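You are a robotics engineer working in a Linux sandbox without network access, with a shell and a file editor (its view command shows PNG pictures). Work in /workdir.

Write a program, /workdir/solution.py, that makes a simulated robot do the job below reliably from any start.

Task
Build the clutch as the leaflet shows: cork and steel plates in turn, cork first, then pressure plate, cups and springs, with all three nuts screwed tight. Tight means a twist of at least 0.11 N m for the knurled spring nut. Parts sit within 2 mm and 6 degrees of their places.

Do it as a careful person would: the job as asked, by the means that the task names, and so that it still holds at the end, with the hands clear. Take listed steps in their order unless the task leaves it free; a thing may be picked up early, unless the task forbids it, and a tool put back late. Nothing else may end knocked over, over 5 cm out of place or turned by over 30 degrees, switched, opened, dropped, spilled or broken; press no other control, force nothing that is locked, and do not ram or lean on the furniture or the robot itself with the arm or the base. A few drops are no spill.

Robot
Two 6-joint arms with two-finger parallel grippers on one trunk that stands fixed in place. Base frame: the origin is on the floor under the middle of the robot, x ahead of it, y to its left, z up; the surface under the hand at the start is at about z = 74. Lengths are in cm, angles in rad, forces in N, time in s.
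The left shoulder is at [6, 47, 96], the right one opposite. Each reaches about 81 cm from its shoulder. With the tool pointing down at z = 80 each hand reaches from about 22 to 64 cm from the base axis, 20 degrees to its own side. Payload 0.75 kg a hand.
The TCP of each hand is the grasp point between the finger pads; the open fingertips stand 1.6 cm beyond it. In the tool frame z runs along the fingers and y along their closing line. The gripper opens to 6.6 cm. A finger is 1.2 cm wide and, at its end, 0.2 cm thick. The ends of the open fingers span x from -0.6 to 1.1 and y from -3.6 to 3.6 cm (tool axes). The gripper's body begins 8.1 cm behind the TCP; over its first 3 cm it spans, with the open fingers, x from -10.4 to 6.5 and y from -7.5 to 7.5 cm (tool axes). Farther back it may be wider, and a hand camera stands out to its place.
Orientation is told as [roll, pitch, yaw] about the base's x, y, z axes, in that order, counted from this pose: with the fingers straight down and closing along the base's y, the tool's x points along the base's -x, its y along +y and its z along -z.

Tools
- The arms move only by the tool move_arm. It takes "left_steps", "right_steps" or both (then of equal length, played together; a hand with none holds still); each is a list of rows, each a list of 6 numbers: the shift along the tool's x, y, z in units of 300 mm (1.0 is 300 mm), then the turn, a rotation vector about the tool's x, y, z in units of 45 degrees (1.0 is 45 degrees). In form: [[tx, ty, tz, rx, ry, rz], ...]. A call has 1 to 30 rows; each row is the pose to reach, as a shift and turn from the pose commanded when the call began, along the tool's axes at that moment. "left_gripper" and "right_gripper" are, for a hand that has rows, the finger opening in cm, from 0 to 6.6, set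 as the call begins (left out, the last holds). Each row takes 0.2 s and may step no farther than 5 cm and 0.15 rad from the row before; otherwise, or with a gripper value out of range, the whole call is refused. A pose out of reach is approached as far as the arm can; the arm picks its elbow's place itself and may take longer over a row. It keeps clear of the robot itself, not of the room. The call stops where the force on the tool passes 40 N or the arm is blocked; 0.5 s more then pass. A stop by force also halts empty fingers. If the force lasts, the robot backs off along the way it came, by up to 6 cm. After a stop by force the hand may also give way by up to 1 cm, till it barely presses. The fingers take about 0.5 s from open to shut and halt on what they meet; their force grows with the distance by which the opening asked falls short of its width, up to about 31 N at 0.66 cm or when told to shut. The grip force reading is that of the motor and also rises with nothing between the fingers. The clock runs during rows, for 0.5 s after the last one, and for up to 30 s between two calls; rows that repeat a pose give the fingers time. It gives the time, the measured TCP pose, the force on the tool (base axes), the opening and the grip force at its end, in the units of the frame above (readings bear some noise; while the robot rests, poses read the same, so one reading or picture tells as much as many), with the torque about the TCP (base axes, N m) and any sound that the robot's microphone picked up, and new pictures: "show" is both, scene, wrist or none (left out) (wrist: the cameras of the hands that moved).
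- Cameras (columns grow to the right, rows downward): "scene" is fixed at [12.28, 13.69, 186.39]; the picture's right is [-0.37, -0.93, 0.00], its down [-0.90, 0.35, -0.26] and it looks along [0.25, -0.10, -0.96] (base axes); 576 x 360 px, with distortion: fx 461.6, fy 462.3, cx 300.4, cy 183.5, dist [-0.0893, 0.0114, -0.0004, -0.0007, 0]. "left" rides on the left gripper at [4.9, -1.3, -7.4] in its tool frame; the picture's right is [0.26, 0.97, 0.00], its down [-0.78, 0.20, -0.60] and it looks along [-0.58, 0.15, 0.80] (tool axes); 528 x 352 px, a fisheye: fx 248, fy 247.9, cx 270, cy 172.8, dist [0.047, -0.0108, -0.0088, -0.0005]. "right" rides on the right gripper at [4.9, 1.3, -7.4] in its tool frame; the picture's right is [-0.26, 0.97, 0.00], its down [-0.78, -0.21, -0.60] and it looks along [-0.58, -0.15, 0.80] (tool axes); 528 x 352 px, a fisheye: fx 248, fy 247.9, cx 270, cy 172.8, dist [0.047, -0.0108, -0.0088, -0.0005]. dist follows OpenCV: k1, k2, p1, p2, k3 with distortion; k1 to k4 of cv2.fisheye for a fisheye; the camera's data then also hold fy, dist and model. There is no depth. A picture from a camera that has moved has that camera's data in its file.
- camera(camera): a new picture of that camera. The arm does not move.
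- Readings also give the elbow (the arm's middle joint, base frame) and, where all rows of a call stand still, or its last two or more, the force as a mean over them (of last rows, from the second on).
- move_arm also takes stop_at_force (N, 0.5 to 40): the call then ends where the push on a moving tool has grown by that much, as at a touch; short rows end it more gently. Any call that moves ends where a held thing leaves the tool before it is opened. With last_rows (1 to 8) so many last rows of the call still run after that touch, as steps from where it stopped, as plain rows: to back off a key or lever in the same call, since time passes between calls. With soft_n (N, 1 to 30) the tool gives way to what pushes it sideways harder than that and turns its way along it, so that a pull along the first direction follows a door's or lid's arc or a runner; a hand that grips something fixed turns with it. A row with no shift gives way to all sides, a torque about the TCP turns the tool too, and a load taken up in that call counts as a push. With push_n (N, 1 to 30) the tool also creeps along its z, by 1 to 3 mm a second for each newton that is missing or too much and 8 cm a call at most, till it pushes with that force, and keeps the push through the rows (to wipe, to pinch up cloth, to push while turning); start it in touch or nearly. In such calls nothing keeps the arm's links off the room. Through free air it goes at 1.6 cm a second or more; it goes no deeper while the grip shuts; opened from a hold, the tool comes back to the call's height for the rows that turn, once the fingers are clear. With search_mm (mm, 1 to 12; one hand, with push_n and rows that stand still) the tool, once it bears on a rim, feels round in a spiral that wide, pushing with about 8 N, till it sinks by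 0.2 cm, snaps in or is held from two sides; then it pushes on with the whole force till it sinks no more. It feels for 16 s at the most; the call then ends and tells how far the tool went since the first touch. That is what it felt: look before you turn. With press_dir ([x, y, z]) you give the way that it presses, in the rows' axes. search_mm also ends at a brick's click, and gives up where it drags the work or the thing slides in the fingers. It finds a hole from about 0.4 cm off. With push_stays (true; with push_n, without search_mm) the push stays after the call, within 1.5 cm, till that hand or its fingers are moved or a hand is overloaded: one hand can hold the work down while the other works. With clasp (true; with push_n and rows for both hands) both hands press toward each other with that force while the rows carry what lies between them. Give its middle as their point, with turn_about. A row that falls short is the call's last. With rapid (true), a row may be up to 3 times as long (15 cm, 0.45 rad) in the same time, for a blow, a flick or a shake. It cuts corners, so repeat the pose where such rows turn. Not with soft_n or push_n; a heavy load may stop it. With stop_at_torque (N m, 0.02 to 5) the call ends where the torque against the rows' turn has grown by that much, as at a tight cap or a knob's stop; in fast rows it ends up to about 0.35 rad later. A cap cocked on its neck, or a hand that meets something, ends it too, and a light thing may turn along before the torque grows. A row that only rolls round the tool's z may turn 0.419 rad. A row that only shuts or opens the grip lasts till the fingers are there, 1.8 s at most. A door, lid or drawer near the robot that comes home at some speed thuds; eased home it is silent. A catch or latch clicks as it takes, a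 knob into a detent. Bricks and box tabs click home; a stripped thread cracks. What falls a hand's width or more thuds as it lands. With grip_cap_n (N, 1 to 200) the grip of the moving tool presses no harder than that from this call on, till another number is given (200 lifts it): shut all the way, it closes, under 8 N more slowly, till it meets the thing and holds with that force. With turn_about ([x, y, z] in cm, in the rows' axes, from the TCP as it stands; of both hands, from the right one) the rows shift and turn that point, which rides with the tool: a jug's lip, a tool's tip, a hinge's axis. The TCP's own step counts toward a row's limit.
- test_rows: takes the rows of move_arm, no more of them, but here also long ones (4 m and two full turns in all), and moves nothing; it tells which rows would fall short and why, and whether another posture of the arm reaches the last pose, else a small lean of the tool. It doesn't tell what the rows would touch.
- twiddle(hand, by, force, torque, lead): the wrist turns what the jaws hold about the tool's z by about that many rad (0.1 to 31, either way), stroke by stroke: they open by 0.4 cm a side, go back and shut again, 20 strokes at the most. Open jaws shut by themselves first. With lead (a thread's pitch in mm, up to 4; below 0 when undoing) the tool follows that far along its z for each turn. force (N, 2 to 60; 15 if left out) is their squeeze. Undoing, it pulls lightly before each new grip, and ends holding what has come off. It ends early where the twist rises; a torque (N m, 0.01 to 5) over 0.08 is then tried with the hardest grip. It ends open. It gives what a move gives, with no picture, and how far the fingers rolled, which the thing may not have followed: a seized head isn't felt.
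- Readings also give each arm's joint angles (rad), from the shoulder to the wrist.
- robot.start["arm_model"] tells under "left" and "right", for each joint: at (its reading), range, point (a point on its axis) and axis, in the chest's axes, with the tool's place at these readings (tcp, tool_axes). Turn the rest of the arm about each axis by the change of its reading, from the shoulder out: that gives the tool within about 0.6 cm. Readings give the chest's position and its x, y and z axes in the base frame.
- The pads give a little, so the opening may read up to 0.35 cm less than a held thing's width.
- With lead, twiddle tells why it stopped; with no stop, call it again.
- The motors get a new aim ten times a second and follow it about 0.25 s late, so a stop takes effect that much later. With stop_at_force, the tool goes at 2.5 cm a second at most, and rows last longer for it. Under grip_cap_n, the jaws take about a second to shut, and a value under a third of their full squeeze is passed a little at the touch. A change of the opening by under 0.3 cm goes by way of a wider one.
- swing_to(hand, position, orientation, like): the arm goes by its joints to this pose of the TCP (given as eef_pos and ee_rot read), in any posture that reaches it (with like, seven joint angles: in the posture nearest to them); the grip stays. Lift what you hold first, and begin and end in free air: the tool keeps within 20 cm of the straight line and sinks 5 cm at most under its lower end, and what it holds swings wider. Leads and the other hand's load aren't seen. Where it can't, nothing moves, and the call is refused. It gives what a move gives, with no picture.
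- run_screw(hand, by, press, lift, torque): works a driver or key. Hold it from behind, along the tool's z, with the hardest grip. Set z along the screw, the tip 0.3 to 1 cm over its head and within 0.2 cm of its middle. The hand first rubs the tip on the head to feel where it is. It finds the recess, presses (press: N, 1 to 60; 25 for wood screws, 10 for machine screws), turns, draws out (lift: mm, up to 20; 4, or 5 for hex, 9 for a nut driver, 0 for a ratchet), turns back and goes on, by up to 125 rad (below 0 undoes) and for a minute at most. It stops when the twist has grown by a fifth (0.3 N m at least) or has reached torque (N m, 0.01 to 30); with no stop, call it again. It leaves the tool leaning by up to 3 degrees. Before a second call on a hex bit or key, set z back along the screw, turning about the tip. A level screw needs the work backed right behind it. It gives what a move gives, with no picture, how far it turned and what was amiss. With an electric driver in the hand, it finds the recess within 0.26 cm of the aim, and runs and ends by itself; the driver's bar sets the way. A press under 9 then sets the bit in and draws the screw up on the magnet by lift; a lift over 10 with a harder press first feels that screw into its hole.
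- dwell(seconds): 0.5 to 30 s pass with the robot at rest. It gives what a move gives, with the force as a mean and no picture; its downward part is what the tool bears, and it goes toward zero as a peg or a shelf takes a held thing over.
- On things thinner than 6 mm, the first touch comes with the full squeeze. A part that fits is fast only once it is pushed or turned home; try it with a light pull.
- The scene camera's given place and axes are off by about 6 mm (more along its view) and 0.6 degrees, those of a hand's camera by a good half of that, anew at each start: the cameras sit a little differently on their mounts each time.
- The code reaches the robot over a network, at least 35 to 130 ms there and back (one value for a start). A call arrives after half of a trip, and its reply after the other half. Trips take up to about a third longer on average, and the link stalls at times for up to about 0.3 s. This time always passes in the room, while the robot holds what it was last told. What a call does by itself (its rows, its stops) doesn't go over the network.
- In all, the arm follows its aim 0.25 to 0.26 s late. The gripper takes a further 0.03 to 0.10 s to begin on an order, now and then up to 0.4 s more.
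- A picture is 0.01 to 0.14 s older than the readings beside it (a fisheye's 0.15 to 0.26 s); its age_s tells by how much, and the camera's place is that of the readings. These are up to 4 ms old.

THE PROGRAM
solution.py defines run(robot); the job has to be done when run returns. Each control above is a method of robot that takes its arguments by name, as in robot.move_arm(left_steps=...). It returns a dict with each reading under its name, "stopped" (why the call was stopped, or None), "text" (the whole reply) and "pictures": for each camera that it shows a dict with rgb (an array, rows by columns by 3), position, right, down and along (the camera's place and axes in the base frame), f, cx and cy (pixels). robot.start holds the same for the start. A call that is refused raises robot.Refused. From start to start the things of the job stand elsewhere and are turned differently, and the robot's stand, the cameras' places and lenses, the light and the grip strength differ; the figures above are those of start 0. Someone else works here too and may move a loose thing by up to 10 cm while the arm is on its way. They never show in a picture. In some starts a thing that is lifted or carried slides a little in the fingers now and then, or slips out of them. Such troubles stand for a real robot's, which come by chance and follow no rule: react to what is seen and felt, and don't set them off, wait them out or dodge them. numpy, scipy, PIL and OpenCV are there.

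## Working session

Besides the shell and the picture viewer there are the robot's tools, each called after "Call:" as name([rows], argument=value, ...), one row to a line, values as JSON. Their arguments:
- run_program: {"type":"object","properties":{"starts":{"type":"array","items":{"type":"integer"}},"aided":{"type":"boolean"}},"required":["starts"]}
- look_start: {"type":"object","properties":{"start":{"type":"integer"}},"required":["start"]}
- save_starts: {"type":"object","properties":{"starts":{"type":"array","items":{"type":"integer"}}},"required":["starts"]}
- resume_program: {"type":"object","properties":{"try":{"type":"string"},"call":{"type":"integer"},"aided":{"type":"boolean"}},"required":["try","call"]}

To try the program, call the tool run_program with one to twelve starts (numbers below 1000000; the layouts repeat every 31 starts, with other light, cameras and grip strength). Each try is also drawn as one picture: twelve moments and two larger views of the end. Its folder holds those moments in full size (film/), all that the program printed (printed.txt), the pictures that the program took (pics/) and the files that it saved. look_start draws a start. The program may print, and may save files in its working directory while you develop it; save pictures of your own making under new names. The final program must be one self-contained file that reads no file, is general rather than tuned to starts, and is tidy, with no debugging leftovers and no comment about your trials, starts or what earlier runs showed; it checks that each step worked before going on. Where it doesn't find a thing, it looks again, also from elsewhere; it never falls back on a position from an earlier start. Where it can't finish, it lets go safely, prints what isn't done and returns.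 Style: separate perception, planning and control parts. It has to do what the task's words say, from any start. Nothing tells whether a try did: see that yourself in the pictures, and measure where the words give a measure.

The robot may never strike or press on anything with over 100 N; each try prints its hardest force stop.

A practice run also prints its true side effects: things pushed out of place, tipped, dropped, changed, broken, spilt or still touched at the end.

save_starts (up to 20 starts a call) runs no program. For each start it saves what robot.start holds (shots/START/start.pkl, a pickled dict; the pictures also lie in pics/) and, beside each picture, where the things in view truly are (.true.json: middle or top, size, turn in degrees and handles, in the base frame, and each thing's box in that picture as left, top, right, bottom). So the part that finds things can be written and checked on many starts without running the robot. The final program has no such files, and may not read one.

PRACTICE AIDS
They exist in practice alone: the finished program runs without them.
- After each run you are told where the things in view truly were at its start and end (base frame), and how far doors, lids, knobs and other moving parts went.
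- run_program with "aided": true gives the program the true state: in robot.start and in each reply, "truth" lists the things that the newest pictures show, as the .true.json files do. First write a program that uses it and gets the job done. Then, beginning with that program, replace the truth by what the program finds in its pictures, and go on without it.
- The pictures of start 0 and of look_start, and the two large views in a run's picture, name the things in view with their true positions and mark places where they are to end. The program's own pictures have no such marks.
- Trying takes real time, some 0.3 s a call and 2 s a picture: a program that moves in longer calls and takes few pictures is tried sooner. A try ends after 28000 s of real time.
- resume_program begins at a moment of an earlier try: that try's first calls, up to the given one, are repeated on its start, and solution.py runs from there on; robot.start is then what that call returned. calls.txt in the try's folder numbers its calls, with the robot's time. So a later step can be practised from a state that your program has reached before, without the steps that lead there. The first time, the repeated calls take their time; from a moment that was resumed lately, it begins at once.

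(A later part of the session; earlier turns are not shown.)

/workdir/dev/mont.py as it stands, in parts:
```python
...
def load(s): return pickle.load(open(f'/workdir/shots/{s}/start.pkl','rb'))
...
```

```bash
cd /workdir && cat src/e_scene.py; cat dev/harness.py; cat exp/f2.py exp/modes.py; cat dev/ed.py
```

```text
# --------------------------------------------------------------------------
# Perception: what is where
# --------------------------------------------------------------------------

def standing(place):
    return flat_pose(place[0, 3], place[1, 3], TABLE, yaw_of(place))


def of_kind(things, shape):
    return [thing for thing in things if thing.shape.name == shape.name]


class Scene:
    """The things on the table as they were last seen."""

    WORKPLACE = (-20, -49), (22, 49)

    def __init__(self, start):
        self.calibration = Calibration(start)
        self.trays, self.basket, self.leaflet, self.parts = {}, None, None, []
        self.leads, self.basket_lost, self.basket_home, self.mounts_known = [], False, None, set()

    def middle(self):
        """The frame on the table between the two trays."""
        return blend(self.trays["left"].pose, self.trays["right"].pose, 0.5)

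    def spot_tray(self, shot):
        """Looks for the tray on a hand's own side."""
        hand, side = shot.hand, SIDES[shot.hand]
        if hand not in self.mounts_known and self.calibration.learn_mount(shot):
            self.mounts_known.add(hand)
        if hand not in self.trays:
            picture = self.calibration.picture(shot)
            fit = find_tray(picture, Tray(side), np.array([48, 10 + 32 * side, TABLE]), 22)
            if merit(fit) > 0.45:
                self.trays[hand] = Thing(Tray(side), standing(fit.pose))
                self.calibration.note(shot, picture, self.trays[hand], fit)
                self.calibration.solve(4)
        return hand in self.trays and hand in self.mounts_known

    def spot_basket(self, picture, centre, reach):
        shape = self.basket.shape if self.basket else Basket()
        fit = find_basket(picture, shape, centre, reach)
        note('basket', tell(fit.pose), merit(fit))
        if merit(fit) > 0.38:
            self.basket, self.basket_lost = Thing(shape, standing(fit.pose)), False
        return merit(fit) > 0.38

    def spot_leaflet(self, picture):
        fit = find_leaflet(picture, Leaflet(), self.middle() @ flat_pose(18, 0, 0))
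        note('leaflet', tell(inverse(self.middle()) @ fit.pose), merit(fit))
        if merit(fit) > 0.4:
            self.leaflet = Thing(Leaflet(), standing(fit.pose))
        return merit(fit) > 0.4

    def calibrate(self, shot):
        """Betters the calibration by the trays and the basket in a shot."""
        picture = self.calibration.picture(shot)
        rough = sum(sighting.hand == shot.hand for sighting in self.calibration.sightings) < 4
        for thing in [*self.trays.values(), *filter(None, [self.basket])]:
            if picture.shows(picture.project(apply(thing.pose, thing.shape.edges(picture.eye_in(thing.pose))[0]))
                             ).mean() > 0.35:
                fit = nearby_fit(picture, thing.shape, thing.pose, doubt(1, 1, 2, 2))
                if rough and thing is not self.basket:
                    fit = max(fit, find_tray(picture, thing.shape, thing.pose[:3, 3], 5), key=merit)
                if merit(fit) > (0.4 if thing is self.basket else 0.55):
                    self.calibration.note(shot, picture, thing, fit)
        self.calibration.solve(3 if rough else 1)

    def missing(self, shape):
        """How many parts of a kind are neither in the basket nor known on the table."""
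        return (len(of_kind(seats(self.basket.shape), shape))
                - len(of_kind(self.parts + self.basket.shape.mounted, shape)))

    def lose(self, part):
        """Keeps only a lead to a part that is not as it was thought to be."""
        self.parts.remove(part)
        self.leads.append(part)

    def lying_on(self, part):
        """The known parts that lie on a plate."""
        return [other for other in self.parts if isinstance(part.shape, Plate) and other is not part
                and apart(other.pose, part.pose) < 4.1 + other.shape.size
                and other.pose[2, 3] + other.shape.bottom > part.pose[2, 3] - 0.5 * part.shape.thick - 0.1
                and other.pose[2, 3] > part.pose[2, 3]]

    def things(self):
        return [*self.trays.values(), *filter(None, (self.basket, self.leaflet)), *self.parts]

    def support(self, points):
        """The height of the table or the tray under points."""
        return TABLE + Tray.top * np.any([box_distance(apply(inverse(tray.pose), points)[..., :2], *tray.shape.bounds()) < 0
                                          for tray in self.trays.values()], axis=0)

    def uncovered(self, shot):
        """A shot as a picture less what the basket, the leaflet and the known parts cover."""
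        picture = self.calibration.picture(shot)
        for thing in [self.basket, self.leaflet, *self.parts]:
            for hull in thing.shape.hulls():
                picture.hide(apply(thing.pose, hull), 1)
        return picture

    def is_new(self, shape, place):
        """Whether a part at a place would be another than the known ones."""
        if isinstance(shape, Plate):
            return all(apart(place, other.pose) > 2.5 for other in of_kind(self.parts, shape) + [self.basket])
        return all(apart(place, other.pose) > 1.1 for other in self.parts if isinstance(other.shape, Sleeve))

    def suspect_plates(self, shots, shape, centre, reach):
        """Places at which the shots seem to show a kind of plate, the likeliest first."""
        found = []
        for shot in shots:
            picture = self.calibration.picture(shot)
            for level in (TABLE + 0.6, TABLE + Tray.rail_top + 0.3):
                found += [(merit(fit), fit.pose) for fit in find_plates(
                    picture, shape, np.array([*centre[:2], level]), reach, 4, doubt(0.5, 0.6, 4, 4))]
        places = []
        for score, place in sorted(found, key=first, reverse=True):
            if score > 0.25 and self.is_new(shape, place) and all(apart(place, other[1]) > 2.5 for other in places):
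                places.append((score, place))
        return places

    def suspect_sleeves(self, shots, shapes, centre, reach):
        """For each of some kinds of small part, the places at which the shots seem to show one."""
        maps = []
        for shot in shots:
            view = LevelView(self.uncovered(shot), np.array([*centre[:2], TABLE + Tray.top]), reach, 0.25)
            maps.append(view.blobs([shape.tint for shape in shapes]))
        beyond = box_distance(apply(inverse(self.middle()), view.points)[..., :2], *self.WORKPLACE)
        suspects = []
        for kind in np.swapaxes(maps, 0, 1):
            scores = cv2.GaussianBlur(median_of(kind), (0, 0), 1) * np.interp(beyond, (0, 4, 12), (1, 0.5, 0))
            suspects.append([(scores[cell], flat_pose(*view.points[cell]))
                             for cell in peaks_of(scores, 5, 8) if scores[cell] > 0.06])
        return suspects

    def identify(self, picture, shape, place):
        """The pose of a part that seems to be near a place, or None if it is not there."""
        if isinstance(shape, Plate):
            fits = [nearby_fit(picture, shape, place, doubt(0.5, 0.5, 3, 4), 1.0)]
            fits += find_plates(picture, shape, place[:3, 3], 1.5, 2, doubt(0.5, 0.5, 4, 4))
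            fit = max(fits, key=merit)
        else:
            levels = {self.support(place[:3, 3] + 1.5 * heading(k * np.pi / 2)) for k in range(4)}
            fit = find_sleeve(picture, shape, [picture.on_level(picture.project(place[:3, 3]), level + 1) - UP
                                               for level in levels])
        note('identify', shape.name, tell(fit.pose), '%.2f %d' % (fit.support, fit.count), true_near(shape, fit.pose))
        return fit.pose if is_there(picture, shape, fit) else None

    def refit(self, picture, part, reach):
        """The pose of a part within reach of its last place, or None if it is not there."""
        shape, last = part.shape, part.pose
        if isinstance(shape, Plate):
            fit = nearby_fit(picture, shape, last, doubt(0.5, 0.2, 1.5, 4), reach)
        else:
            height = self.support(last[:3, 3]) + (shape.rests()[-1][2, 3] if is_lying(last) else shape.top)
            guess = raised(last, height - last[2, 3]) if abs(height - last[2, 3]) < 0.5 else last
            fit = resting_fit(picture, shape, best_slid(picture, shape, guess, reach, 0.1)[1])
        note('sight', shape.name, tell(fit.pose), '%.2f %d' % (fit.support, fit.count), fit.pose[:3, 3] - last[:3, 3], true_near(shape, fit.pose))
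        return fit.pose if is_there(picture, shape, fit) else None

    def refit_held(self, picture, tool, shape, held, firm):
        """Fits a part in the fingers anew; if it was `firm` there, only clear signs show that it has slid."""
        spreads = np.array([0.25, 0.06, 0.2, 1.5 * DEG, 3 * DEG, 1.5 * DEG])
        prior, passes = in_axes(np.diag(spreads ** -2), held[:3, :3]), (2, 1.5, 1, 0.8, 0.7)
        steps = np.arange(-0.5, 0.51, 0.1)
        poses = np.array([tool @ pose(None, (x, 0, z)) @ held for x in steps for z in steps[1::2]])
        start = poses[np.argmax(edge_scores(picture, shape, poses, 1.5))]
        loose = fit_shape(picture, shape, tool @ held, prior, passes, start)
        if not firm:
            return loose
        tight = fit_shape(picture, shape, tool @ held, 12 * prior, passes[2:])
        return loose if loose.support > tight.support + 0.07 else tight

    def refit_basket(self, picture, screens=(), settled=False):
        """Fits the basket anew, and tells whether it is there; if `settled` it was just seen from about here."""
        basket = self.basket
        shape = Screened(basket.shape, basket.pose, screens, picture.camera)
        if settled:
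            fit = fit_shape(picture, shape, basket.pose, doubt(0.08, 0.08, 0.3, 0.4), (1.5, 1, 0.8, 0.7))
        else:
            fit = nearby_fit(picture, shape, basket.pose, doubt(0.3, 0.2, 0.5, 1))
        note('  basket', '%.2f %d' % (fit.support, fit.count), tell(fit.pose), true_near(Basket, fit.pose))
        if fit.support > 0.36 and fit.count > 25:
            basket.pose = fit.pose
        return basket.pose is fit.pose

    def seat_fit(self, picture, seat):
        """Finds a part at or over its seat, level or tipped; the pose is in the basket's frame."""
        shape, frame = seat.shape, self.basket.pose
        if isinstance(shape, Plate):
            hub, wall = (max(top + shape.thick - seat.pose[2, 3], 0.35) for top in (Basket.hub_top, Basket.wall_top))
            tipped = [(0.63 * hub, hub / 7.8)] if isinstance(shape, SteelPlate) else [(0.5 * wall, wall / 10.3)]
            guesses = [raised(seat.pose, rise) for rise in (0, hub, wall)] + [
                raised(pose(turn(tilt * heading(k * np.pi / 3))) @ pose(seat.pose[:3, :3]), seat.pose[2, 3] + rise)
                for k in range(6) for rise, tilt in tipped + [((hub + wall) / 2, (wall - hub) / 8.3)]]
            prior = doubt(0.2, 0.2, 2, 3)
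        else:
            guesses = [raised(seat.pose, rise) for rise in np.arange(0, 4.1, 0.4)]
            prior = doubt(0.1, 0.3, 2, 1)
        fits = [fit_shape(picture, Screened(shape, frame @ guess, [self.basket], picture.camera), frame @ guess, prior,
                          (2, 1.2, 0.8, 0.7)) for guess in guesses]
        note('  seat fits', np.array([merit(fit) for fit in fits]))
        fit = max(fits, key=merit)
        return fit._replace(pose=inverse(frame) @ fit.pose)




# ---- development harness ----
import pickle, time, os, sys, types, glob
np.set_printoptions(suppress=True, linewidth=200, precision=2)
class Logged:
    def __init__(s, robot, n=0):
        s.r = robot; s.Refused = robot.Refused; s.start = robot.start; s.n = n; s.last = robot.start; s.truth = robot.start.get('truth', [])
        s.f = open('log.pkl', 'wb'); pickle.dump(('start', {}, robot.start), s.f); s.f.flush()
    def __getattr__(s, name):
        if name.startswith('_'): raise AttributeError(name)
        def call(**kw):
            s.n += 1
            try: r = getattr(s.r, name)(**kw)
            except s.Refused as e:
                pickle.dump((name, kw, str(e)), s.f); s.f.flush(); raise
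            pickle.dump((name, kw, r), s.f); s.f.flush(); s.last = r
            if r.get('pictures'): s.truth = r.get('truth', [])
            if r.get('stopped'): note('STOPPED', r['stopped'][:150])
            odd = [l for l in r['text'].split('\n') if not l.startswith(('time', 'left_', 'right_', 'chest', 'pictures', 'stopped', 'left joints allow', 'right joints allow'))]
            if odd: note('TEXT', ' | '.join(odd)[:400])
            return r
        return call
_notes = open('notes.txt', 'w', buffering=1)
_robot = []
def note(*a): print('[%d]' % (_robot[0].n if _robot else 0), *a, file=_notes)
def logged(robot, n=0):
    _robot[:] = [Logged(robot, n)]; return _robot[0]
def _module():
    m = types.ModuleType(__name__); m.__dict__.update(globals()); sys.modules[__name__] = m
class _P(pickle.Pickler):
    def persistent_id(s, o): return 'robot' if isinstance(o, Logged) else None
class _U(pickle.Unpickler):
    def persistent_load(s, i): return _robot[0]
    def find_class(s, m, n): return globals()[n] if m == __name__ or m == 'solution' else super().find_class(m, n)
def checkpoint(state, tag=''):
    _module()
    with open('state_%d.pkl' % _robot[0].n, 'wb') as f: _P(f).dump((_robot[0].last['time'], state))
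    note('checkpoint', tag)
def restore(robot):
    """the newest checkpoint whose time is that of robot.start"""
    start = os.getcwd().split('_start')[-1]
    for p in sorted(glob.glob('/workdir/runs/*_start%s/state_*.pkl' % start), key=os.path.getmtime)[::-1]:
        if p.startswith(os.getcwd()): continue
        logged(robot, int(p.split('_')[-1][:-4])) if not _robot else None
        with open(p, 'rb') as f: t, state = _U(f).load()
        if abs(t - robot.start['time']) < .3:
            _robot[0].n = int(p.split('_')[-1][:-4]); note('restored', p); return state
    raise RuntimeError('no checkpoint at %s' % robot.start['time'])
def tell(T): return '%s yaw %.1f lean %.1f' % (T[:3, 3].round(2), yaw_of(T) / DEG, lean_of(T) / DEG)
def in_tool(a, b): return np.r_[b[:3, 3] - a[:3, 3], turn_vector(b[:3, :3] @ a[:3, :3].T) / DEG]
def true_near(shape, T):
    c = [t for t in _robot[0].truth if t['name'].endswith(shape.name)]
    if not c: return ''
    t = min(c, key=lambda t: np.linalg.norm(t['centre'] - T[:3, 3])); return 'TRUE', t['centre'], t['yaw'], t['tilt']
import resource
START=int(os.getcwd().split('_start')[-1]) if '_start' in os.getcwd() else 0
exec(open('/workdir/exp/modes.py').read())
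class TimeUp(Exception): pass
def probe(job,robot):
    arm=job.worker.arms['left'];now=arm.linkage.forward(arm.joints)
    for y,z,yaw,lean in [(10,77,0,0),(10,77,np.pi/2,0),(10,77,-1.8,0),(-10,77,-.5,0),(-10,79,-.4,.6),(10,79,0,.6),(10,85,0,.6),(30,77,0,0),(30,77,-np.pi/2,0),(10,90,0,0),(10,77,-2.8,0)]:
        rows=[step_between(now,pose(pointing(yaw,lean,yaw),(x,y,z))) for x in range(36,6,-1)]
        try: r=robot.test_rows(left_steps=[list(np.r_[s[:3]/30,s[3:]/(np.pi/4)]) for s in rows]);note('PROBE',y,z,yaw,lean,r['text'][:700].replace('\n',' | '))
        except Exception as e: note('PROBE',y,z,yaw,lean,repr(e))
def run(robot):
    t=time.time();robot=logged(robot);mode=MODES.get(START,'')
    send=Arm.send
    def timed(s,*a,**k):
        if time.time()-t>LIMIT: raise TimeUp
        return send(s,*a,**k)
    Arm.send=timed
    if 'nohook' in mode: Fitter.hook=lambda s,t:None
    job=Job(robot)
    try:
        try:
            if 'rings' in mode: job.open_seats=job.open_seats[:8]
            job.persist(job.surveyor.take_stock)
            note('STOCK',[(s.name,job.scene.missing(s)) for s in (CorkPlate,SteelPlate,PressurePlate,Cup,Spring,Nut) if job.scene.missing(s)])
            if 'drag' in mode: job.persist(job.worker.drag_basket,np.array([-3.5,0,0]))
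            if 'small' in mode:
                job.scene.basket.shape.mounted+=[Thing(s.shape,s.pose) for s in job.open_seats[:7]];del job.open_seats[:7]
                _m=Scene.missing;Scene.missing=lambda s,sh:0 if sh.name in('cork plate','steel plate') else _m(s,sh)
            while job.open_seats:
                note('SEAT',job.open_seats[0].shape.name,'sim %.0f real %.0f'%(robot.last['time'],time.time()-t));job.fill(job.open_seats[0])
        except Impasse as e: print('Cannot go on:',e);note('IMPASSE',e)
        job.finish()
        if 'probe' in mode: probe(job,robot.r)
    except TimeUp: print('time up')
    finally: note('END sim %.0f real %.0f cpu %.0f rss %.0f'%(robot.last['time'],time.time()-t,time.process_time(),resource.getrusage(0).ru_maxrss/1e3))
LIMIT=2700
MODES={11:"rings nohook probe",24:"rings",10:"rings",9:"rings",0:"rings",7:"small",5:"small",17:"small drag",4:"small",30:"small",21:"small"}
def sub(f,a,b):
    f='/workdir/src/'+f; s=open(f).read(); assert s.count(a)==1,(f,a,s.count(a)); open(f,'w').write(s.replace(a,b))
def between(f,a,b,new):
    f='/workdir/src/'+f; s=open(f).read(); assert s.count(a)==1,(f,a,s.count(a)); i=s.index(a); j=s.index(b,i) if b else len(s); open(f,'w').write(s[:i]+new+s[j:])
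```

```bash
cd /workdir && for s in 4 5 21; do echo "=== $s"; grep -E "nut (down|turned|lifted)|felt in|spin|pull|after|NUT DONE|SETBACK|END|STOPPED|hold " runs/023_start$s/notes.txt | grep -v "  hold" | awk '/nut down/{f=1} f' | cut -c1-150 | head -$([ $s = 4 ] && echo 75 || echo 32); done
```

```text
=== 4
[180] nut down [ 0.07  0.02 -0.14  0.  ]
[181] felt in [-0.3   0.08  0.6  -0.  ]
[182] nut turned [-0.25  0.5   1.3   0.79] [-0.07  0.01  0.07]
[183] nut lifted [ 0.03  0.01 -0.01  0.01]
[191] spin 5.18 of 5.20 None [0.01 0.02 0.11] 1.38
[196] spin 5.19 of 5.20 None [-0.12 -0.07  0.04] 1.38
[201] spin 5.18 of 5.20 None [-0.11 -0.09  0.08] 1.38
[206] spin 5.18 of 5.20 None [-0.01 -0.08  0.01] 1.37
[211] spin 5.18 of 5.20 None [-0.06 -0.14  0.05] 1.36
[216] spin 5.18 of 5.20 None [ 0.07 -0.02  0.03] 1.37
[221] spin 5.18 of 5.20 None [ 0.02 -0.08  0.03] 1.4
[226] spin 0.77 of 0.80 None [-0.11 -0.05  0.1 ] 1.41
[231] pull 0.89 False [ 0.04 -0.04  0.13] 1.4
[232] after [ 0.04 -0.02  0.15] 1.34
[238] pull 0.90 False [ 0.07 -0.05  0.08] 1.39
[239] after [-0.05 -0.01  0.16] 1.37
[244] STOPPED stopped in row 13 (left hand): the torque grew by the amount asked; the commanded pose is now the measured one
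[244] pull 0.76 True [-0.11  0.18 -0.1 ] 1.41
[245] after [-0.06  0.18  0.09] 1.37
[247] NUT DONE ('TRUE', [44.8, 23.5, 82.5], -179.0, 0) ('TRUE', [46.8, 24.2, 78.3], 107.0, 0)
[258] SETBACK the basket is not where it was
[280] nut down [-0.03  0.07 -0.42 -0.  ]
[281] felt in [-0.07  0.13 -0.23 -0.  ]
[282] nut turned [-0.03  0.16  0.13  0.79] [ 0.09 -0.01  0.08]
[283] nut lifted [ 0.06 -0.07 -0.31  0.  ]
[292] spin 5.18 of 5.20 None [0.02 0.07 0.08] 1.4
[297] spin 5.18 of 5.20 None [0.11 0.02 0.05] 1.39
[301] spin 5.18 of 5.20 None [0.13 0.12 0.05] 1.4
[306] spin 5.18 of 5.20 None [0.06 0.03 0.  ] 1.37
[312] spin 5.19 of 5.20 None [0.16 0.04 0.05] 1.39
[317] spin 5.18 of 5.20 None [0.07 0.06 0.05] 1.38
[322] spin 5.18 of 5.20 None [-0.07 -0.06  0.06] 1.36
[328] spin 0.80 of 0.81 None [-0.1   0.01  0.04] 1.38
[333] pull 0.88 False [ 0.06 -0.08  0.16] 1.4
[334] after [-0.03 -0.12  0.13] 1.42
[339] pull 0.90 False [0.09 0.03 0.14] 1.37
[340] after [ 0.04 -0.04  0.17] 1.39
[345] STOPPED stopped in row 7 (left hand): the torque grew by the amount asked; the commanded pose is now the measured one
[345] pull 0.39 True [-0.02  0.06 -0.1 ] 1.38
[346] after [0.05 0.05 0.15] 1.37
[348] NUT DONE ('TRUE', [44.8, 23.5, 82.5], -179.0, 0) ('TRUE', [46.8, 24.2, 78.3], 107.0, 0)
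[363] nut down [-0.01 -0.   -0.12  0.  ]
[364] felt in [-0.15  0.01  0.12 -0.  ]
[365] nut turned [-0.14  0.17  0.46  0.8 ] [0.01 0.13 0.04]
[366] nut lifted [ 0.1  -0.09 -0.07 -0.  ]
[374] spin 5.19 of 5.20 None [0.06 0.13 0.11] 1.36
[380] spin 5.18 of 5.20 None [-0.02  0.05  0.09] 1.38
[385] spin 5.18 of 5.20 None [-0.17 -0.04  0.13] 1.38
[392] spin 5.18 of 5.20 None [0.   0.15 0.07] 1.38
[397] spin 5.18 of 5.20 None [0.07 0.12 0.07] 1.39
[403] spin 5.19 of 5.20 None [0.   0.11 0.04] 1.39
[409] spin 5.17 of 5.20 None [-0.21 -0.02  0.11] 1.36
[414] spin 0.79 of 0.80 None [-0.12  0.05  0.11] 1.38
[419] pull 0.89 False [-0.05  0.    0.09] 1.35
[420] after [-0.03 -0.02  0.18] 1.36
[425] pull 0.88 False [ 0.05 -0.15  0.15] 1.4
[426] after [0.07 0.03 0.11] 1.37
[431] pull 0.89 False [0.01 0.01 0.19] 1.39
[432] after [ 0.02 -0.02  0.15] 1.36
[434] NUT DONE ('TRUE', [44.8, 23.6, 82.5], -178.0, 0) ('TRUE', [46.8, 24.2, 78.3], 107.0, 0)
[435] END sim 853 real 1349 cpu 95 rss 247
=== 5
[211] nut down [ 0.   -0.03 -0.22 -0.  ]
[212] felt in [-0.11  0.   -0.02 -0.  ]
[213] nut turned [-0.1   0.1   0.37  0.79] [ 0.07 -0.1   0.05]
[214] nut lifted [ 0.07  0.01 -0.07  0.01]
[225] spin 5.19 of 5.20 None [0.1  0.01 0.04] 1.35
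[231] spin 5.19 of 5.20 None [0.09 0.04 0.07] 1.36
[236] spin 5.18 of 5.20 None [ 0.06 -0.05  0.06] 1.36
[241] spin 5.19 of 5.20 None [-0.12 -0.1   0.03] 1.36
[247] spin 5.19 of 5.20 None [ 0.02 -0.02  0.09] 1.38
[252] spin 5.18 of 5.20 None [ 0.04 -0.09  0.07] 1.39
[258] spin 5.19 of 5.20 None [0.08 0.07 0.07] 1.37
[266] spin 0.75 of 0.77 None [ 0.03 -0.26  0.15] 1.37
[273] pull 0.90 False [ 0.14 -0.06  0.14] 1.4
[274] after [ 0.01 -0.18  0.21] 1.4
[279] STOPPED stopped in row 4 (left hand): the torque grew by the amount asked; the commanded pose is now the measured one
[279] pull 0.22 True [-0.02  0.   -0.19] 1.36
[280] after [-0.03  0.02  0.2 ] 1.34
[287] STOPPED stopped in row 10 (left hand): the torque grew by the amount asked; the commanded pose is now the measured one
[287] pull 0.58 True [-0.05  0.04 -0.17] 1.37
[288] after [-0.01  0.15  0.19] 1.36
[290] NUT DONE ('TRUE', [57.1, 10.0, 74.8], 148.0, 0) ('TRUE', [44.2, 9.6, 78.3], -176.0, 0)
[308] nut down [-0.01 -0.01 -0.09 -0.  ]
[309] felt in [-0.11  0.04  0.07 -0.  ]
[310] nut turned [-0.05  0.14  0.38  0.8 ] [0.   0.06 0.07]
[311] nut lifted [ 0.19 -0.22 -0.05  0.  ]
[321] spin 5.17 of 5.20 None [-0.14  0.05  0.06] 1.39
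[326] spin 5.18 of 5.20 None [-0.17 -0.05  0.08] 1.38
[331] spin 5.17 of 5.20 None [-0.04 -0.01  0.08] 1.37
[337] spin 5.19 of 5.20 None [ 0.04 -0.06  0.09] 1.38
[343] spin 5.18 of 5.20 None [-0.08 -0.09  0.08] 1.36
[348] spin 5.18 of 5.20 None [ 0.   -0.01  0.08] 1.4
[353] spin 5.18 of 5.20 None [-0.17 -0.13  0.04] 1.39
=== 21
[190] nut down [-0.07 -0.01 -0.17  0.  ]
[191] felt in [-0.06  0.   -0.07 -0.  ]
[192] nut turned [-0.07  0.03  0.22  0.79] [0.12 0.03 0.07]
[193] nut lifted [ 0.09  0.01 -0.06  0.  ]
[201] spin 5.18 of 5.20 None [0.09 0.16 0.08] 1.36
[207] spin 5.17 of 5.20 None [-0.06 -0.12  0.06] 1.35
[214] spin 5.18 of 5.20 None [-0.05  0.12  0.05] 1.38
[219] spin 5.18 of 5.20 None [0.01 0.09 0.09] 1.38
[226] spin 5.19 of 5.20 None [-0.13 -0.09  0.04] 1.37
[231] spin 5.18 of 5.20 None [0.09 0.08 0.05] 1.38
[236] spin 5.18 of 5.20 None [-0.15 -0.22  0.06] 1.37
[243] spin 0.80 of 0.81 None [-0.04  0.03  0.1 ] 1.36
[249] STOPPED stopped in row 6 (left hand): the torque grew by the amount asked; the commanded pose is now the measured one
[249] pull 0.37 True [-0.03  0.07 -0.12] 1.37
[250] after [ 0.04 -0.04  0.22] 1.37
[256] STOPPED stopped in row 3 (left hand): the torque grew by the amount asked; the commanded pose is now the measured one
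[256] pull 0.07 True [-0.01  0.05 -0.17] 1.34
[257] after [-0.06 -0.15  0.16] 1.34
[263] STOPPED stopped in row 3 (left hand): the torque grew by the amount asked; the commanded pose is now the measured one
[263] pull 0.04 True [ 0.07  0.1  -0.15] 1.37
[264] after [-0.01 -0.07  0.11] 1.37
[266] NUT DONE ('TRUE', [42.4, 31.2, 74.8], -174.0, 0) ('TRUE', [54.7, 29.2, 78.3], -97.0, 0)
[281] nut down [ 0.01 -0.01 -0.19 -0.  ]
[282] felt in [-0.26  0.04  0.22 -0.  ]
[283] nut turned [-0.21  0.25  0.73  0.79] [0.01 0.1  0.12]
[284] nut lifted [ 0.04  0.01 -0.06  0.01]
[294] spin 5.18 of 5.20 None [0.06 0.05 0.08] 1.38
[300] spin 5.19 of 5.20 None [-0.07  0.08  0.04] 1.38
[305] spin 5.18 of 5.20 None [0.01 0.12 0.07] 1.37
[310] spin 5.18 of 5.20 None [-0.11  0.11  0.1 ] 1.4
[315] spin 5.18 of 5.20 None [-0.08 -0.12  0.07] 1.37
[321] spin 5.18 of 5.20 None [0.12 0.08 0.03] 1.36
```

```bash
cd /workdir && ls runs/023_start4 && cat runs/023_start4/printed.txt | tail -20; for s in 4 5 21; do python3 - <<E
import pickle
f=open('/workdir/runs/023_start$s/log.pkl','rb');n=0;last={}
while True:
    try: name,kw,r=pickle.load(f)
    except EOFError: break
    if isinstance(r,dict) and r.get('truth'):
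        on=[(t['name'],t['centre'],t['yaw']) for t in r['truth'] if 'nut' in t['name'] and t['centre'][2]>82 and t['centre'][2]<83.2]
        for nm,c,y in on:
            if last.get(nm)!=(c[2],y): print(n,nm[:12],c[2],y,end=' | ');last[nm]=(c[2],y)
    if isinstance(r,dict) and n>300 and n<303: ff=r['left_finger_force']
    n+=1
print();print()
E
done
```

```text
calls.txt
film
film.png
log.pkl
notes.txt
pics
printed.txt
solution.py
Setback: the basket is not where it was
The clutch is built, and all three nuts are tight.
176 knurled spri 83.1 -167.0 | 181 knurled spri 83.1 -169.0 | 182 knurled spri 83.1 152.0 | 183 knurled spri 83.1 151.0 | 184 knurled spri 83.1 152.0 | 191 knurled spri 83.0 -145.0 | 192 knurled spri 83.0 -146.0 | 195 knurled spri 83.0 -145.0 | 196 knurled spri 82.9 -72.0 | 200 knurled spri 82.9 -71.0 | 201 knurled spri 82.9 -10.0 | 205 knurled spri 82.9 -9.0 | 206 knurled spri 82.8 60.0 | 207 knurled spri 82.8 59.0 | 210 knurled spri 82.8 60.0 | 211 knurled spri 82.7 124.0 | 212 knurled spri 82.7 123.0 | 213 knurled spri 82.7 131.0 | 215 knurled spri 82.7 132.0 | 216 knurled spri 82.6 -164.0 | 221 knurled spri 82.5 -101.0 | 225 knurled spri 82.5 -102.0 | 226 knurled spri 82.5 -147.0 | 231 knurled spri 82.5 -173.0 | 232 knurled spri 82.5 -174.0 | 238 knurled spri 82.5 -176.0 | 239 knurled spri 82.5 -177.0 | 244 knurled spri 82.5 -178.0 | 245 knurled spri 82.5 -179.0 | 431 knurled spri 82.5 -178.0 | 

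394 knurled spri 83.1 170.0 | 395 knurled spri 83.1 171.0 | 396 knurled spri 83.1 125.0 | 404 knurled spri 83.1 126.0 | 405 knurled spri 83.0 -171.0 | 412 knurled spri 82.9 -109.0 | 418 knurled spri 82.8 -46.0 | 423 knurled spri 82.8 17.0 | 428 knurled spri 82.7 82.0 | 429 knurled spri 82.7 81.0 | 433 knurled spri 82.7 83.0 | 434 knurled spri 82.6 146.0 | 439 knurled spri 82.6 147.0 | 440 knurled spri 82.5 -151.0 | 447 knurled spri 82.5 -152.0 | 448 knurled spri 82.5 170.0 | 453 knurled spri 82.5 159.0 | 454 knurled spri 82.5 158.0 | 459 knurled spri 82.5 157.0 | 460 knurled spri 82.5 155.0 | 467 knurled spri 82.5 152.0 | 468 knurled spri 82.5 151.0 | 

277 knurled spri 83.1 -152.0 | 278 knurled spri 83.1 -151.0 | 282 knurled spri 83.1 -157.0 | 283 knurled spri 83.1 159.0 | 284 knurled spri 83.1 158.0 | 293 knurled spri 83.1 160.0 | 294 knurled spri 83.0 -137.0 | 295 knurled spri 83.0 -138.0 | 299 knurled spri 83.0 -136.0 | 300 knurled spri 82.9 -73.0 | 304 knurled spri 82.9 -72.0 | 305 knurled spri 82.8 -9.0 | 306 knurled spri 82.8 -10.0 | 309 knurled spri 82.8 -9.0 | 310 knurled spri 82.8 52.0 | 314 knurled spri 82.8 53.0 | 315 knurled spri 82.7 117.0 | 320 knurled spri 82.7 119.0 | 321 knurled spri 82.6 -179.0 | 326 knurled spri 82.6 -178.0 | 327 knurled spri 82.5 -113.0 | 332 knurled spri 82.5 -114.0 | 333 knurled spri 82.5 -159.0 | 339 knurled spri 82.5 -162.0 | 344 knurled spri 82.5 -161.0 | 345 knurled spri 82.5 -164.0 | 351 knurled spri 82.5 -165.0 | 352 knurled spri 82.5 -166.0 | 
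```

```bash
cd /workdir && cat > dev/n1.py <<'E'
import pickle,sys,glob
for p in sys.argv[1:]:
    try: f=open(p+'/log.pkl','rb')
    except Exception: continue
    n=0;seq={};ff=[]
    while True:
        try: name,kw,r=pickle.load(f)
        except Exception: break
        if isinstance(r,dict):
            for h in('left','right'):
                if 1.2<r[h+'_finger_gap']<1.5: ff.append(r[h+'_finger_force'])
            for t in r.get('truth') or []:
                if 'nut' in t['name'] and 82<t['centre'][2]<83.2:
                    key=next((k for k in seq if abs(k[0]-t['centre'][0])+abs(k[1]-t['centre'][1])<2),tuple(t['centre'][:2]))
                    seq.setdefault(key,[]).append((n,t['centre'][2],t['yaw']))
        n+=1
    for k,s in seq.items():
        if s[0][1]>83.05 and s[-1][1]<82.55:
            print(p,k,'grip %.1f'%sorted(ff)[len(ff)//2],'first',s[0],'last',s[-1],'extra',(s[0][2]-s[-1][2]+180)%360-180,[int((s[0][2]-y+180)%360-180) for n,z,y in s if z<82.55][:40:2])
E
python3 dev/n1.py runs/01[2-9]* runs/02[1-3]* 2>&1 | cut -c1-260
```

```text
runs/017_start24 (52.8, 17.8) grip 32.9 first (117, 83.1, 139.0) last (202, 82.5, 137.0) extra 2.0 [-6, -6, -6, 1, 1, 1, 2, 2, 2, 2, 2, 2, 2, 2, 2, 2, 2, 2, 2, 2]
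runs/017_start28 (41.6, 20.7) grip 30.0 first (217, 83.1, 31.0) last (259, 82.5, 15.0) extra 16.0 [-1, -1, 14, 14, 15, 16, 16]
runs/018_start24 (52.8, 17.8) grip 33.1 first (113, 83.1, -154.0) last (186, 82.5, -42.0) extra -112.0 [92, 109, 126, 144, 160, 178, -165, -148, -148, -148, -131, -120, -114, -113, -112, -112]
runs/018_start26 (48.0, 20.2) grip 33.1 first (108, 83.1, 137.0) last (180, 82.5, 124.0) extra 13.0 [-149, -114, -97, -80, -63, -46, -29, -12, 4, 5, 5, 10, 13, 15, 12, 13, 13]
runs/021_start26 (48.0, 20.2) grip 33.1 first (396, 83.1, 141.0) last (690, 82.5, 87.0) extra 54.0 [-96, -95, -95, 44, 44, 44, 52, 52, 52, 52, 54, 54, 54, 54, 54, 54, 54, 54, 54, 54]
runs/021_start4 (45.0, 23.5) grip 24.0 first (402, 83.1, 177.0) last (997, 82.5, 106.0) extra 71.0 [-61, -61, -63, 54, 54, 56, 56, 56, 59, 59, 59, 60, 60, 60, 59, 59, 59, 60, 60, 60]
runs/021_start8 (54.9, 3.2) grip 33.0 first (429, 83.1, 71.0) last (824, 82.5, 19.0) extra 52.0 [-66, -67, -67, -65, -15, -15, -11, 40, 40, 40, 40, 49, 49, 49, 50, 50, 50, 50, 51, 51]
runs/023_start21 (53.9, 31.1) grip 32.9 first (277, 83.1, -152.0) last (355, 82.5, -166.0) extra 14.0 [-39, -39, -39, 7, 7, 7, 10, 10, 10, 12, 12, 12, 13, 14, 14]
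runs/023_start4 (45.0, 23.5) grip 24.0 first (176, 83.1, -167.0) last (435, 82.5, -178.0) extra 11.0 [-66, -66, -65, -20, -20, 6, 7, 7, 7, 10, 10, 10, 12, 12, 12, 12, 12, 12, 12, 12]
runs/023_start5 (42.0, 11.0) grip 30.0 first (394, 83.1, 170.0) last (471, 82.5, 151.0) extra 19.0 [-39, -39, -39, -39, 0, 0, 0, 12, 12, 12, 15, 15, 15, 15, 19, 19]
```

```bash
cd /workdir && cat > dev/n2.py <<'E'
import pickle,sys,glob,numpy as np
p=sys.argv[1];a,b=int(sys.argv[2]),int(sys.argv[3])
f=open('runs/'+p+'/log.pkl','rb');n=0
while n<=b:
    name,kw,r=pickle.load(f)
    if n>=a and isinstance(r,dict):
        t=[(t['centre'][2],t['yaw']) for t in r.get('truth') or [] if 'nut' in t['name'] and 82<t['centre'][2]<83.2]
        st=np.array(kw.get('left_steps',[[0]*6]))
        if r['left_finger_gap']<1.8: print(n,len(st),'rz %.2f'%(st[-1,5]*np.pi/4),'q6 %.3f'%r['left_joint angles'][-1],'gap',r['left_finger_gap'],r['left_finger_force'],'tz',r['left_wrist_torque'][2],t,'STOP' if r['stopped'] else '')
    n+=1
E
python3 dev/n2.py 018_start26 150 180; python3 dev/n2.py 018_start24 158 186; python3 dev/n2.py 021_start4 435 520;python3 - <<'E'
import pickle
f=open('/workdir/runs/023_start4/log.pkl','rb')
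for n in range(246): name,kw,r=pickle.load(f)
print([t for t in r['truth'] if 'nut' in t['name']][:2]); print(r['text'])
E
```

```text
150 7 rz 0.30 q6 1.489 gap 1.36 32.6 tz 0.02 [(82.5, -109.0)] 
151 3 rz 0.15 q6 1.344 gap 1.35 33.6 tz 0.04 [(82.5, -117.0)] 
152 3 rz 0.15 q6 1.192 gap 1.35 33.0 tz 0.04 [(82.5, -126.0)] 
153 3 rz 0.15 q6 1.044 gap 1.35 33.3 tz 0.05 [(82.5, -134.0)] 
154 4 rz 0.15 q6 0.894 gap 1.35 33.3 tz 0.04 [(82.5, -143.0)] 
155 4 rz 0.15 q6 0.742 gap 1.37 32.9 tz 0.07 [(82.5, -151.0)] 
156 4 rz 0.15 q6 0.595 gap 1.37 33.1 tz 0.04 [(82.5, -160.0)] 
157 4 rz 0.15 q6 0.447 gap 1.37 33.1 tz 0.05 [(82.5, -168.0)] 
158 3 rz 0.15 q6 0.295 gap 1.37 33.1 tz 0.06 [(82.5, -177.0)] 
159 3 rz 0.15 q6 0.150 gap 1.37 33.1 tz 0.08 [(82.5, 175.0)] 
160 3 rz 0.15 q6 0.000 gap 1.37 32.8 tz 0.09 [(82.5, 166.0)] 
161 3 rz 0.15 q6 -0.147 gap 1.37 33.0 tz 0.08 [(82.5, 158.0)] 
162 3 rz 0.15 q6 -0.298 gap 1.37 32.7 tz 0.11 [(82.5, 149.0)] 
163 3 rz 0.15 q6 -0.449 gap 1.37 33.5 tz 0.15 [(82.5, 141.0)] 
164 4 rz 0.15 q6 -0.592 gap 1.37 32.7 tz 0.16 [(82.5, 133.0)] 
168 3 rz 0.00 q6 0.995 gap 1.32 33.2 tz -0.05 [(82.5, 132.0)] 
169 4 rz 0.15 q6 0.860 gap 1.33 33.4 tz 0.15 [(82.5, 128.0)] 
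170 4 rz 0.15 q6 0.710 gap 1.36 32.4 tz 0.17 [(82.5, 127.0)] 
171 4 rz 0.15 q6 0.562 gap 1.37 32.6 tz 0.26 [(82.5, 125.0)] 
172 4 rz 0.15 q6 0.414 gap 1.38 33.1 tz 0.2 [(82.5, 124.0)] 
158 3 rz 0.15 q6 1.203 gap 1.35 33.0 tz 0.02 [(82.5, 97.0)] 
159 3 rz 0.15 q6 1.058 gap 1.35 32.9 tz 0.06 [(82.5, 88.0)] 
160 4 rz 0.15 q6 0.908 gap 1.35 33.2 tz 0.03 [(82.5, 80.0)] 
161 4 rz 0.15 q6 0.754 gap 1.35 33.2 tz 0.1 [(82.5, 71.0)] 
162 4 rz 0.15 q6 0.604 gap 1.35 32.7 tz 0.06 [(82.5, 62.0)] 
163 4 rz 0.15 q6 0.463 gap 1.35 33.4 tz 0.05 [(82.5, 54.0)] 
164 3 rz 0.15 q6 0.309 gap 1.35 33.0 tz 0.05 [(82.5, 46.0)] 
165 3 rz 0.15 q6 0.159 gap 1.35 33.3 tz 0.06 [(82.5, 37.0)] 
166 3 rz 0.15 q6 0.012 gap 1.35 32.6 tz 0.03 [(82.5, 28.0)] 
167 3 rz 0.15 q6 -0.140 gap 1.35 32.6 tz 0.07 [(82.5, 20.0)] 
168 3 rz 0.15 q6 -0.293 gap 1.35 33.7 tz 0.04 [(82.5, 11.0)] 
169 3 rz 0.15 q6 -0.436 gap 1.35 33.0 tz 0.06 [(82.5, 3.0)] 
170 4 rz 0.15 q6 -0.585 gap 1.35 32.9 tz 0.06 [(82.5, -6.0)] 
174 3 rz 0.00 q6 0.993 gap 1.34 32.9 tz -0.03 [(82.5, -6.0)] 
175 4 rz 0.15 q6 0.860 gap 1.34 33.1 tz 0.14 [(82.5, -14.0)] 
176 4 rz 0.15 q6 0.710 gap 1.34 33.1 tz 0.14 [(82.5, -23.0)] 
177 4 rz 0.15 q6 0.559 gap 1.34 33.1 tz 0.14 [(82.5, -30.0)] 
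178 4 rz 0.15 q6 0.412 gap 1.37 32.8 tz 0.14 [(82.5, -34.0)] 
436 3 rz -0.00 q6 2.588 gap 1.39 24.0 tz -0.01 [(82.8, 36.0)] 
437 13 rz 5.20 q6 -2.599 gap 1.37 23.5 tz 0.03 [(82.7, 109.0)] 
441 3 rz -0.00 q6 2.583 gap 1.39 24.4 tz -0.06 [(82.7, 109.0)] 
442 13 rz 5.20 q6 -2.587 gap 1.38 24.1 tz 0.03 [(82.6, 170.0)] 
446 3 rz -0.00 q6 2.588 gap 1.4 24.2 tz -0.02 [(82.6, 170.0)] 
447 13 rz 5.20 q6 -2.588 gap 1.4 23.9 tz 0.06 [(82.5, -122.0)] 
451 3 rz -0.00 q6 2.574 gap 1.39 23.7 tz -0.05 [(82.5, -120.0)] 
452 13 rz 5.20 q6 -0.394 gap 1.33 23.9 tz -0.16 [(82.5, 123.0)] STOP
456 3 rz -0.00 q6 0.611 gap 1.4 23.6 tz 0.05 [(82.5, 123.0)] 
457 13 rz 0.90 q6 -0.286 gap 1.41 24.0 tz 0.12 [(82.5, 121.0)] 
462 3 rz 0.00 q6 2.534 gap 1.38 24.4 tz 0.11 [(82.5, 121.0)] 
463 13 rz 5.20 q6 -2.653 gap 1.39 24.3 tz 0.13 [(82.5, 118.0)] 
468 3 rz 0.00 q6 2.588 gap 1.41 24.0 tz 0.07 [(82.5, 118.0)] 
469 13 rz 5.20 q6 -2.595 gap 1.36 24.2 tz 0.14 [(82.5, 117.0)] 
474 3 rz 0.00 q6 2.602 gap 1.38 24.2 tz 0.03 [(82.5, 117.0)] 
475 13 rz 5.20 q6 1.374 gap 0.01 19.7 tz -0.02 [(82.5, 118.0)] STOP
480 3 rz 0.00 q6 0.642 gap 1.37 24.1 tz 0.0 [(82.5, 118.0)] 
481 13 rz 0.90 q6 -0.255 gap 1.37 24.1 tz 0.11 [(82.5, 117.0)] 
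487 3 rz -0.00 q6 2.606 gap 1.39 24.1 tz 0.03 [(82.5, 117.0)] 
488 13 rz 5.20 q6 1.550 gap 0.0 19.0 tz -0.02 [(82.5, 116.0)] STOP
493 3 rz 0.00 q6 0.648 gap 1.37 24.6 tz 0.02 [(82.5, 116.0)] 
494 13 rz 0.90 q6 -0.258 gap 1.37 24.4 tz 0.16 [(82.5, 115.0)] 
499 3 rz 0.00 q6 2.606 gap 1.38 24.3 tz 0.04 [(82.5, 115.0)] 
500 13 rz 5.20 q6 1.190 gap 1.37 23.8 tz -0.17 [(82.5, 114.0)] STOP
506 3 rz 0.00 q6 0.642 gap 1.36 24.2 tz -0.02 [(82.5, 115.0)] 
507 13 rz 0.91 q6 -0.239 gap 1.36 24.5 tz 0.14 [(82.5, 113.0)] 
513 3 rz 0.00 q6 2.613 gap 1.38 24.5 tz 0.08 [(82.5, 113.0)] 
514 13 rz 5.20 q6 -0.063 gap 0.0 18.9 tz -0.01 [(82.5, 111.0)] STOP
[{'name': 'knurled spring nut', 'centre': [44.8, 23.5, 82.5], 'size': [1.5, 1.5, 1.6], 'yaw': -179.0, 'tilt': 0, 'foot_top_z': [81.7, 83.3]}]
time: 494.9
left_eef_pos: [45.07, 23.63, 84.05]
left_ee_rot: [-0.011, 0.037, -1.021]
left_contact_force: [4.4, -2.9, -6.9]
left_wrist_torque: [-0.06, 0.18, 0.09]
left_finger_gap: 1.37
left_finger_force: 23.7
left_joint angles: [0.543, 0.527, 0.0, 1.564, -0.009, 1.089, -0.476]
left_elbow: [23.41, 36.91, 118.82]
right_eef_pos: [31.55, -49.73, 100.21]
right_ee_rot: [0.002, 0.005, -0.007]
right_contact_force: [-0.3, 0.7, 0.9]
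right_wrist_torque: [-0.01, -0.01, 0.0]
right_finger_gap: 6.61
right_finger_force: 0.0
right_joint angles: [-0.108, -0.311, 0.0, 2.091, 0.002, 1.368, -0.103]
right_elbow: [2.3, -46.16, 126.33]
left joints allow a turn about the tool's z of: [2.443, -3.491]
chest position: [0.0, 0.0, 95.99]
chest axes: [[1.0, 0.0, -0.0001], [0.0, 1.0, 0.0], [0.0001, 0.0, 1.0]]
```

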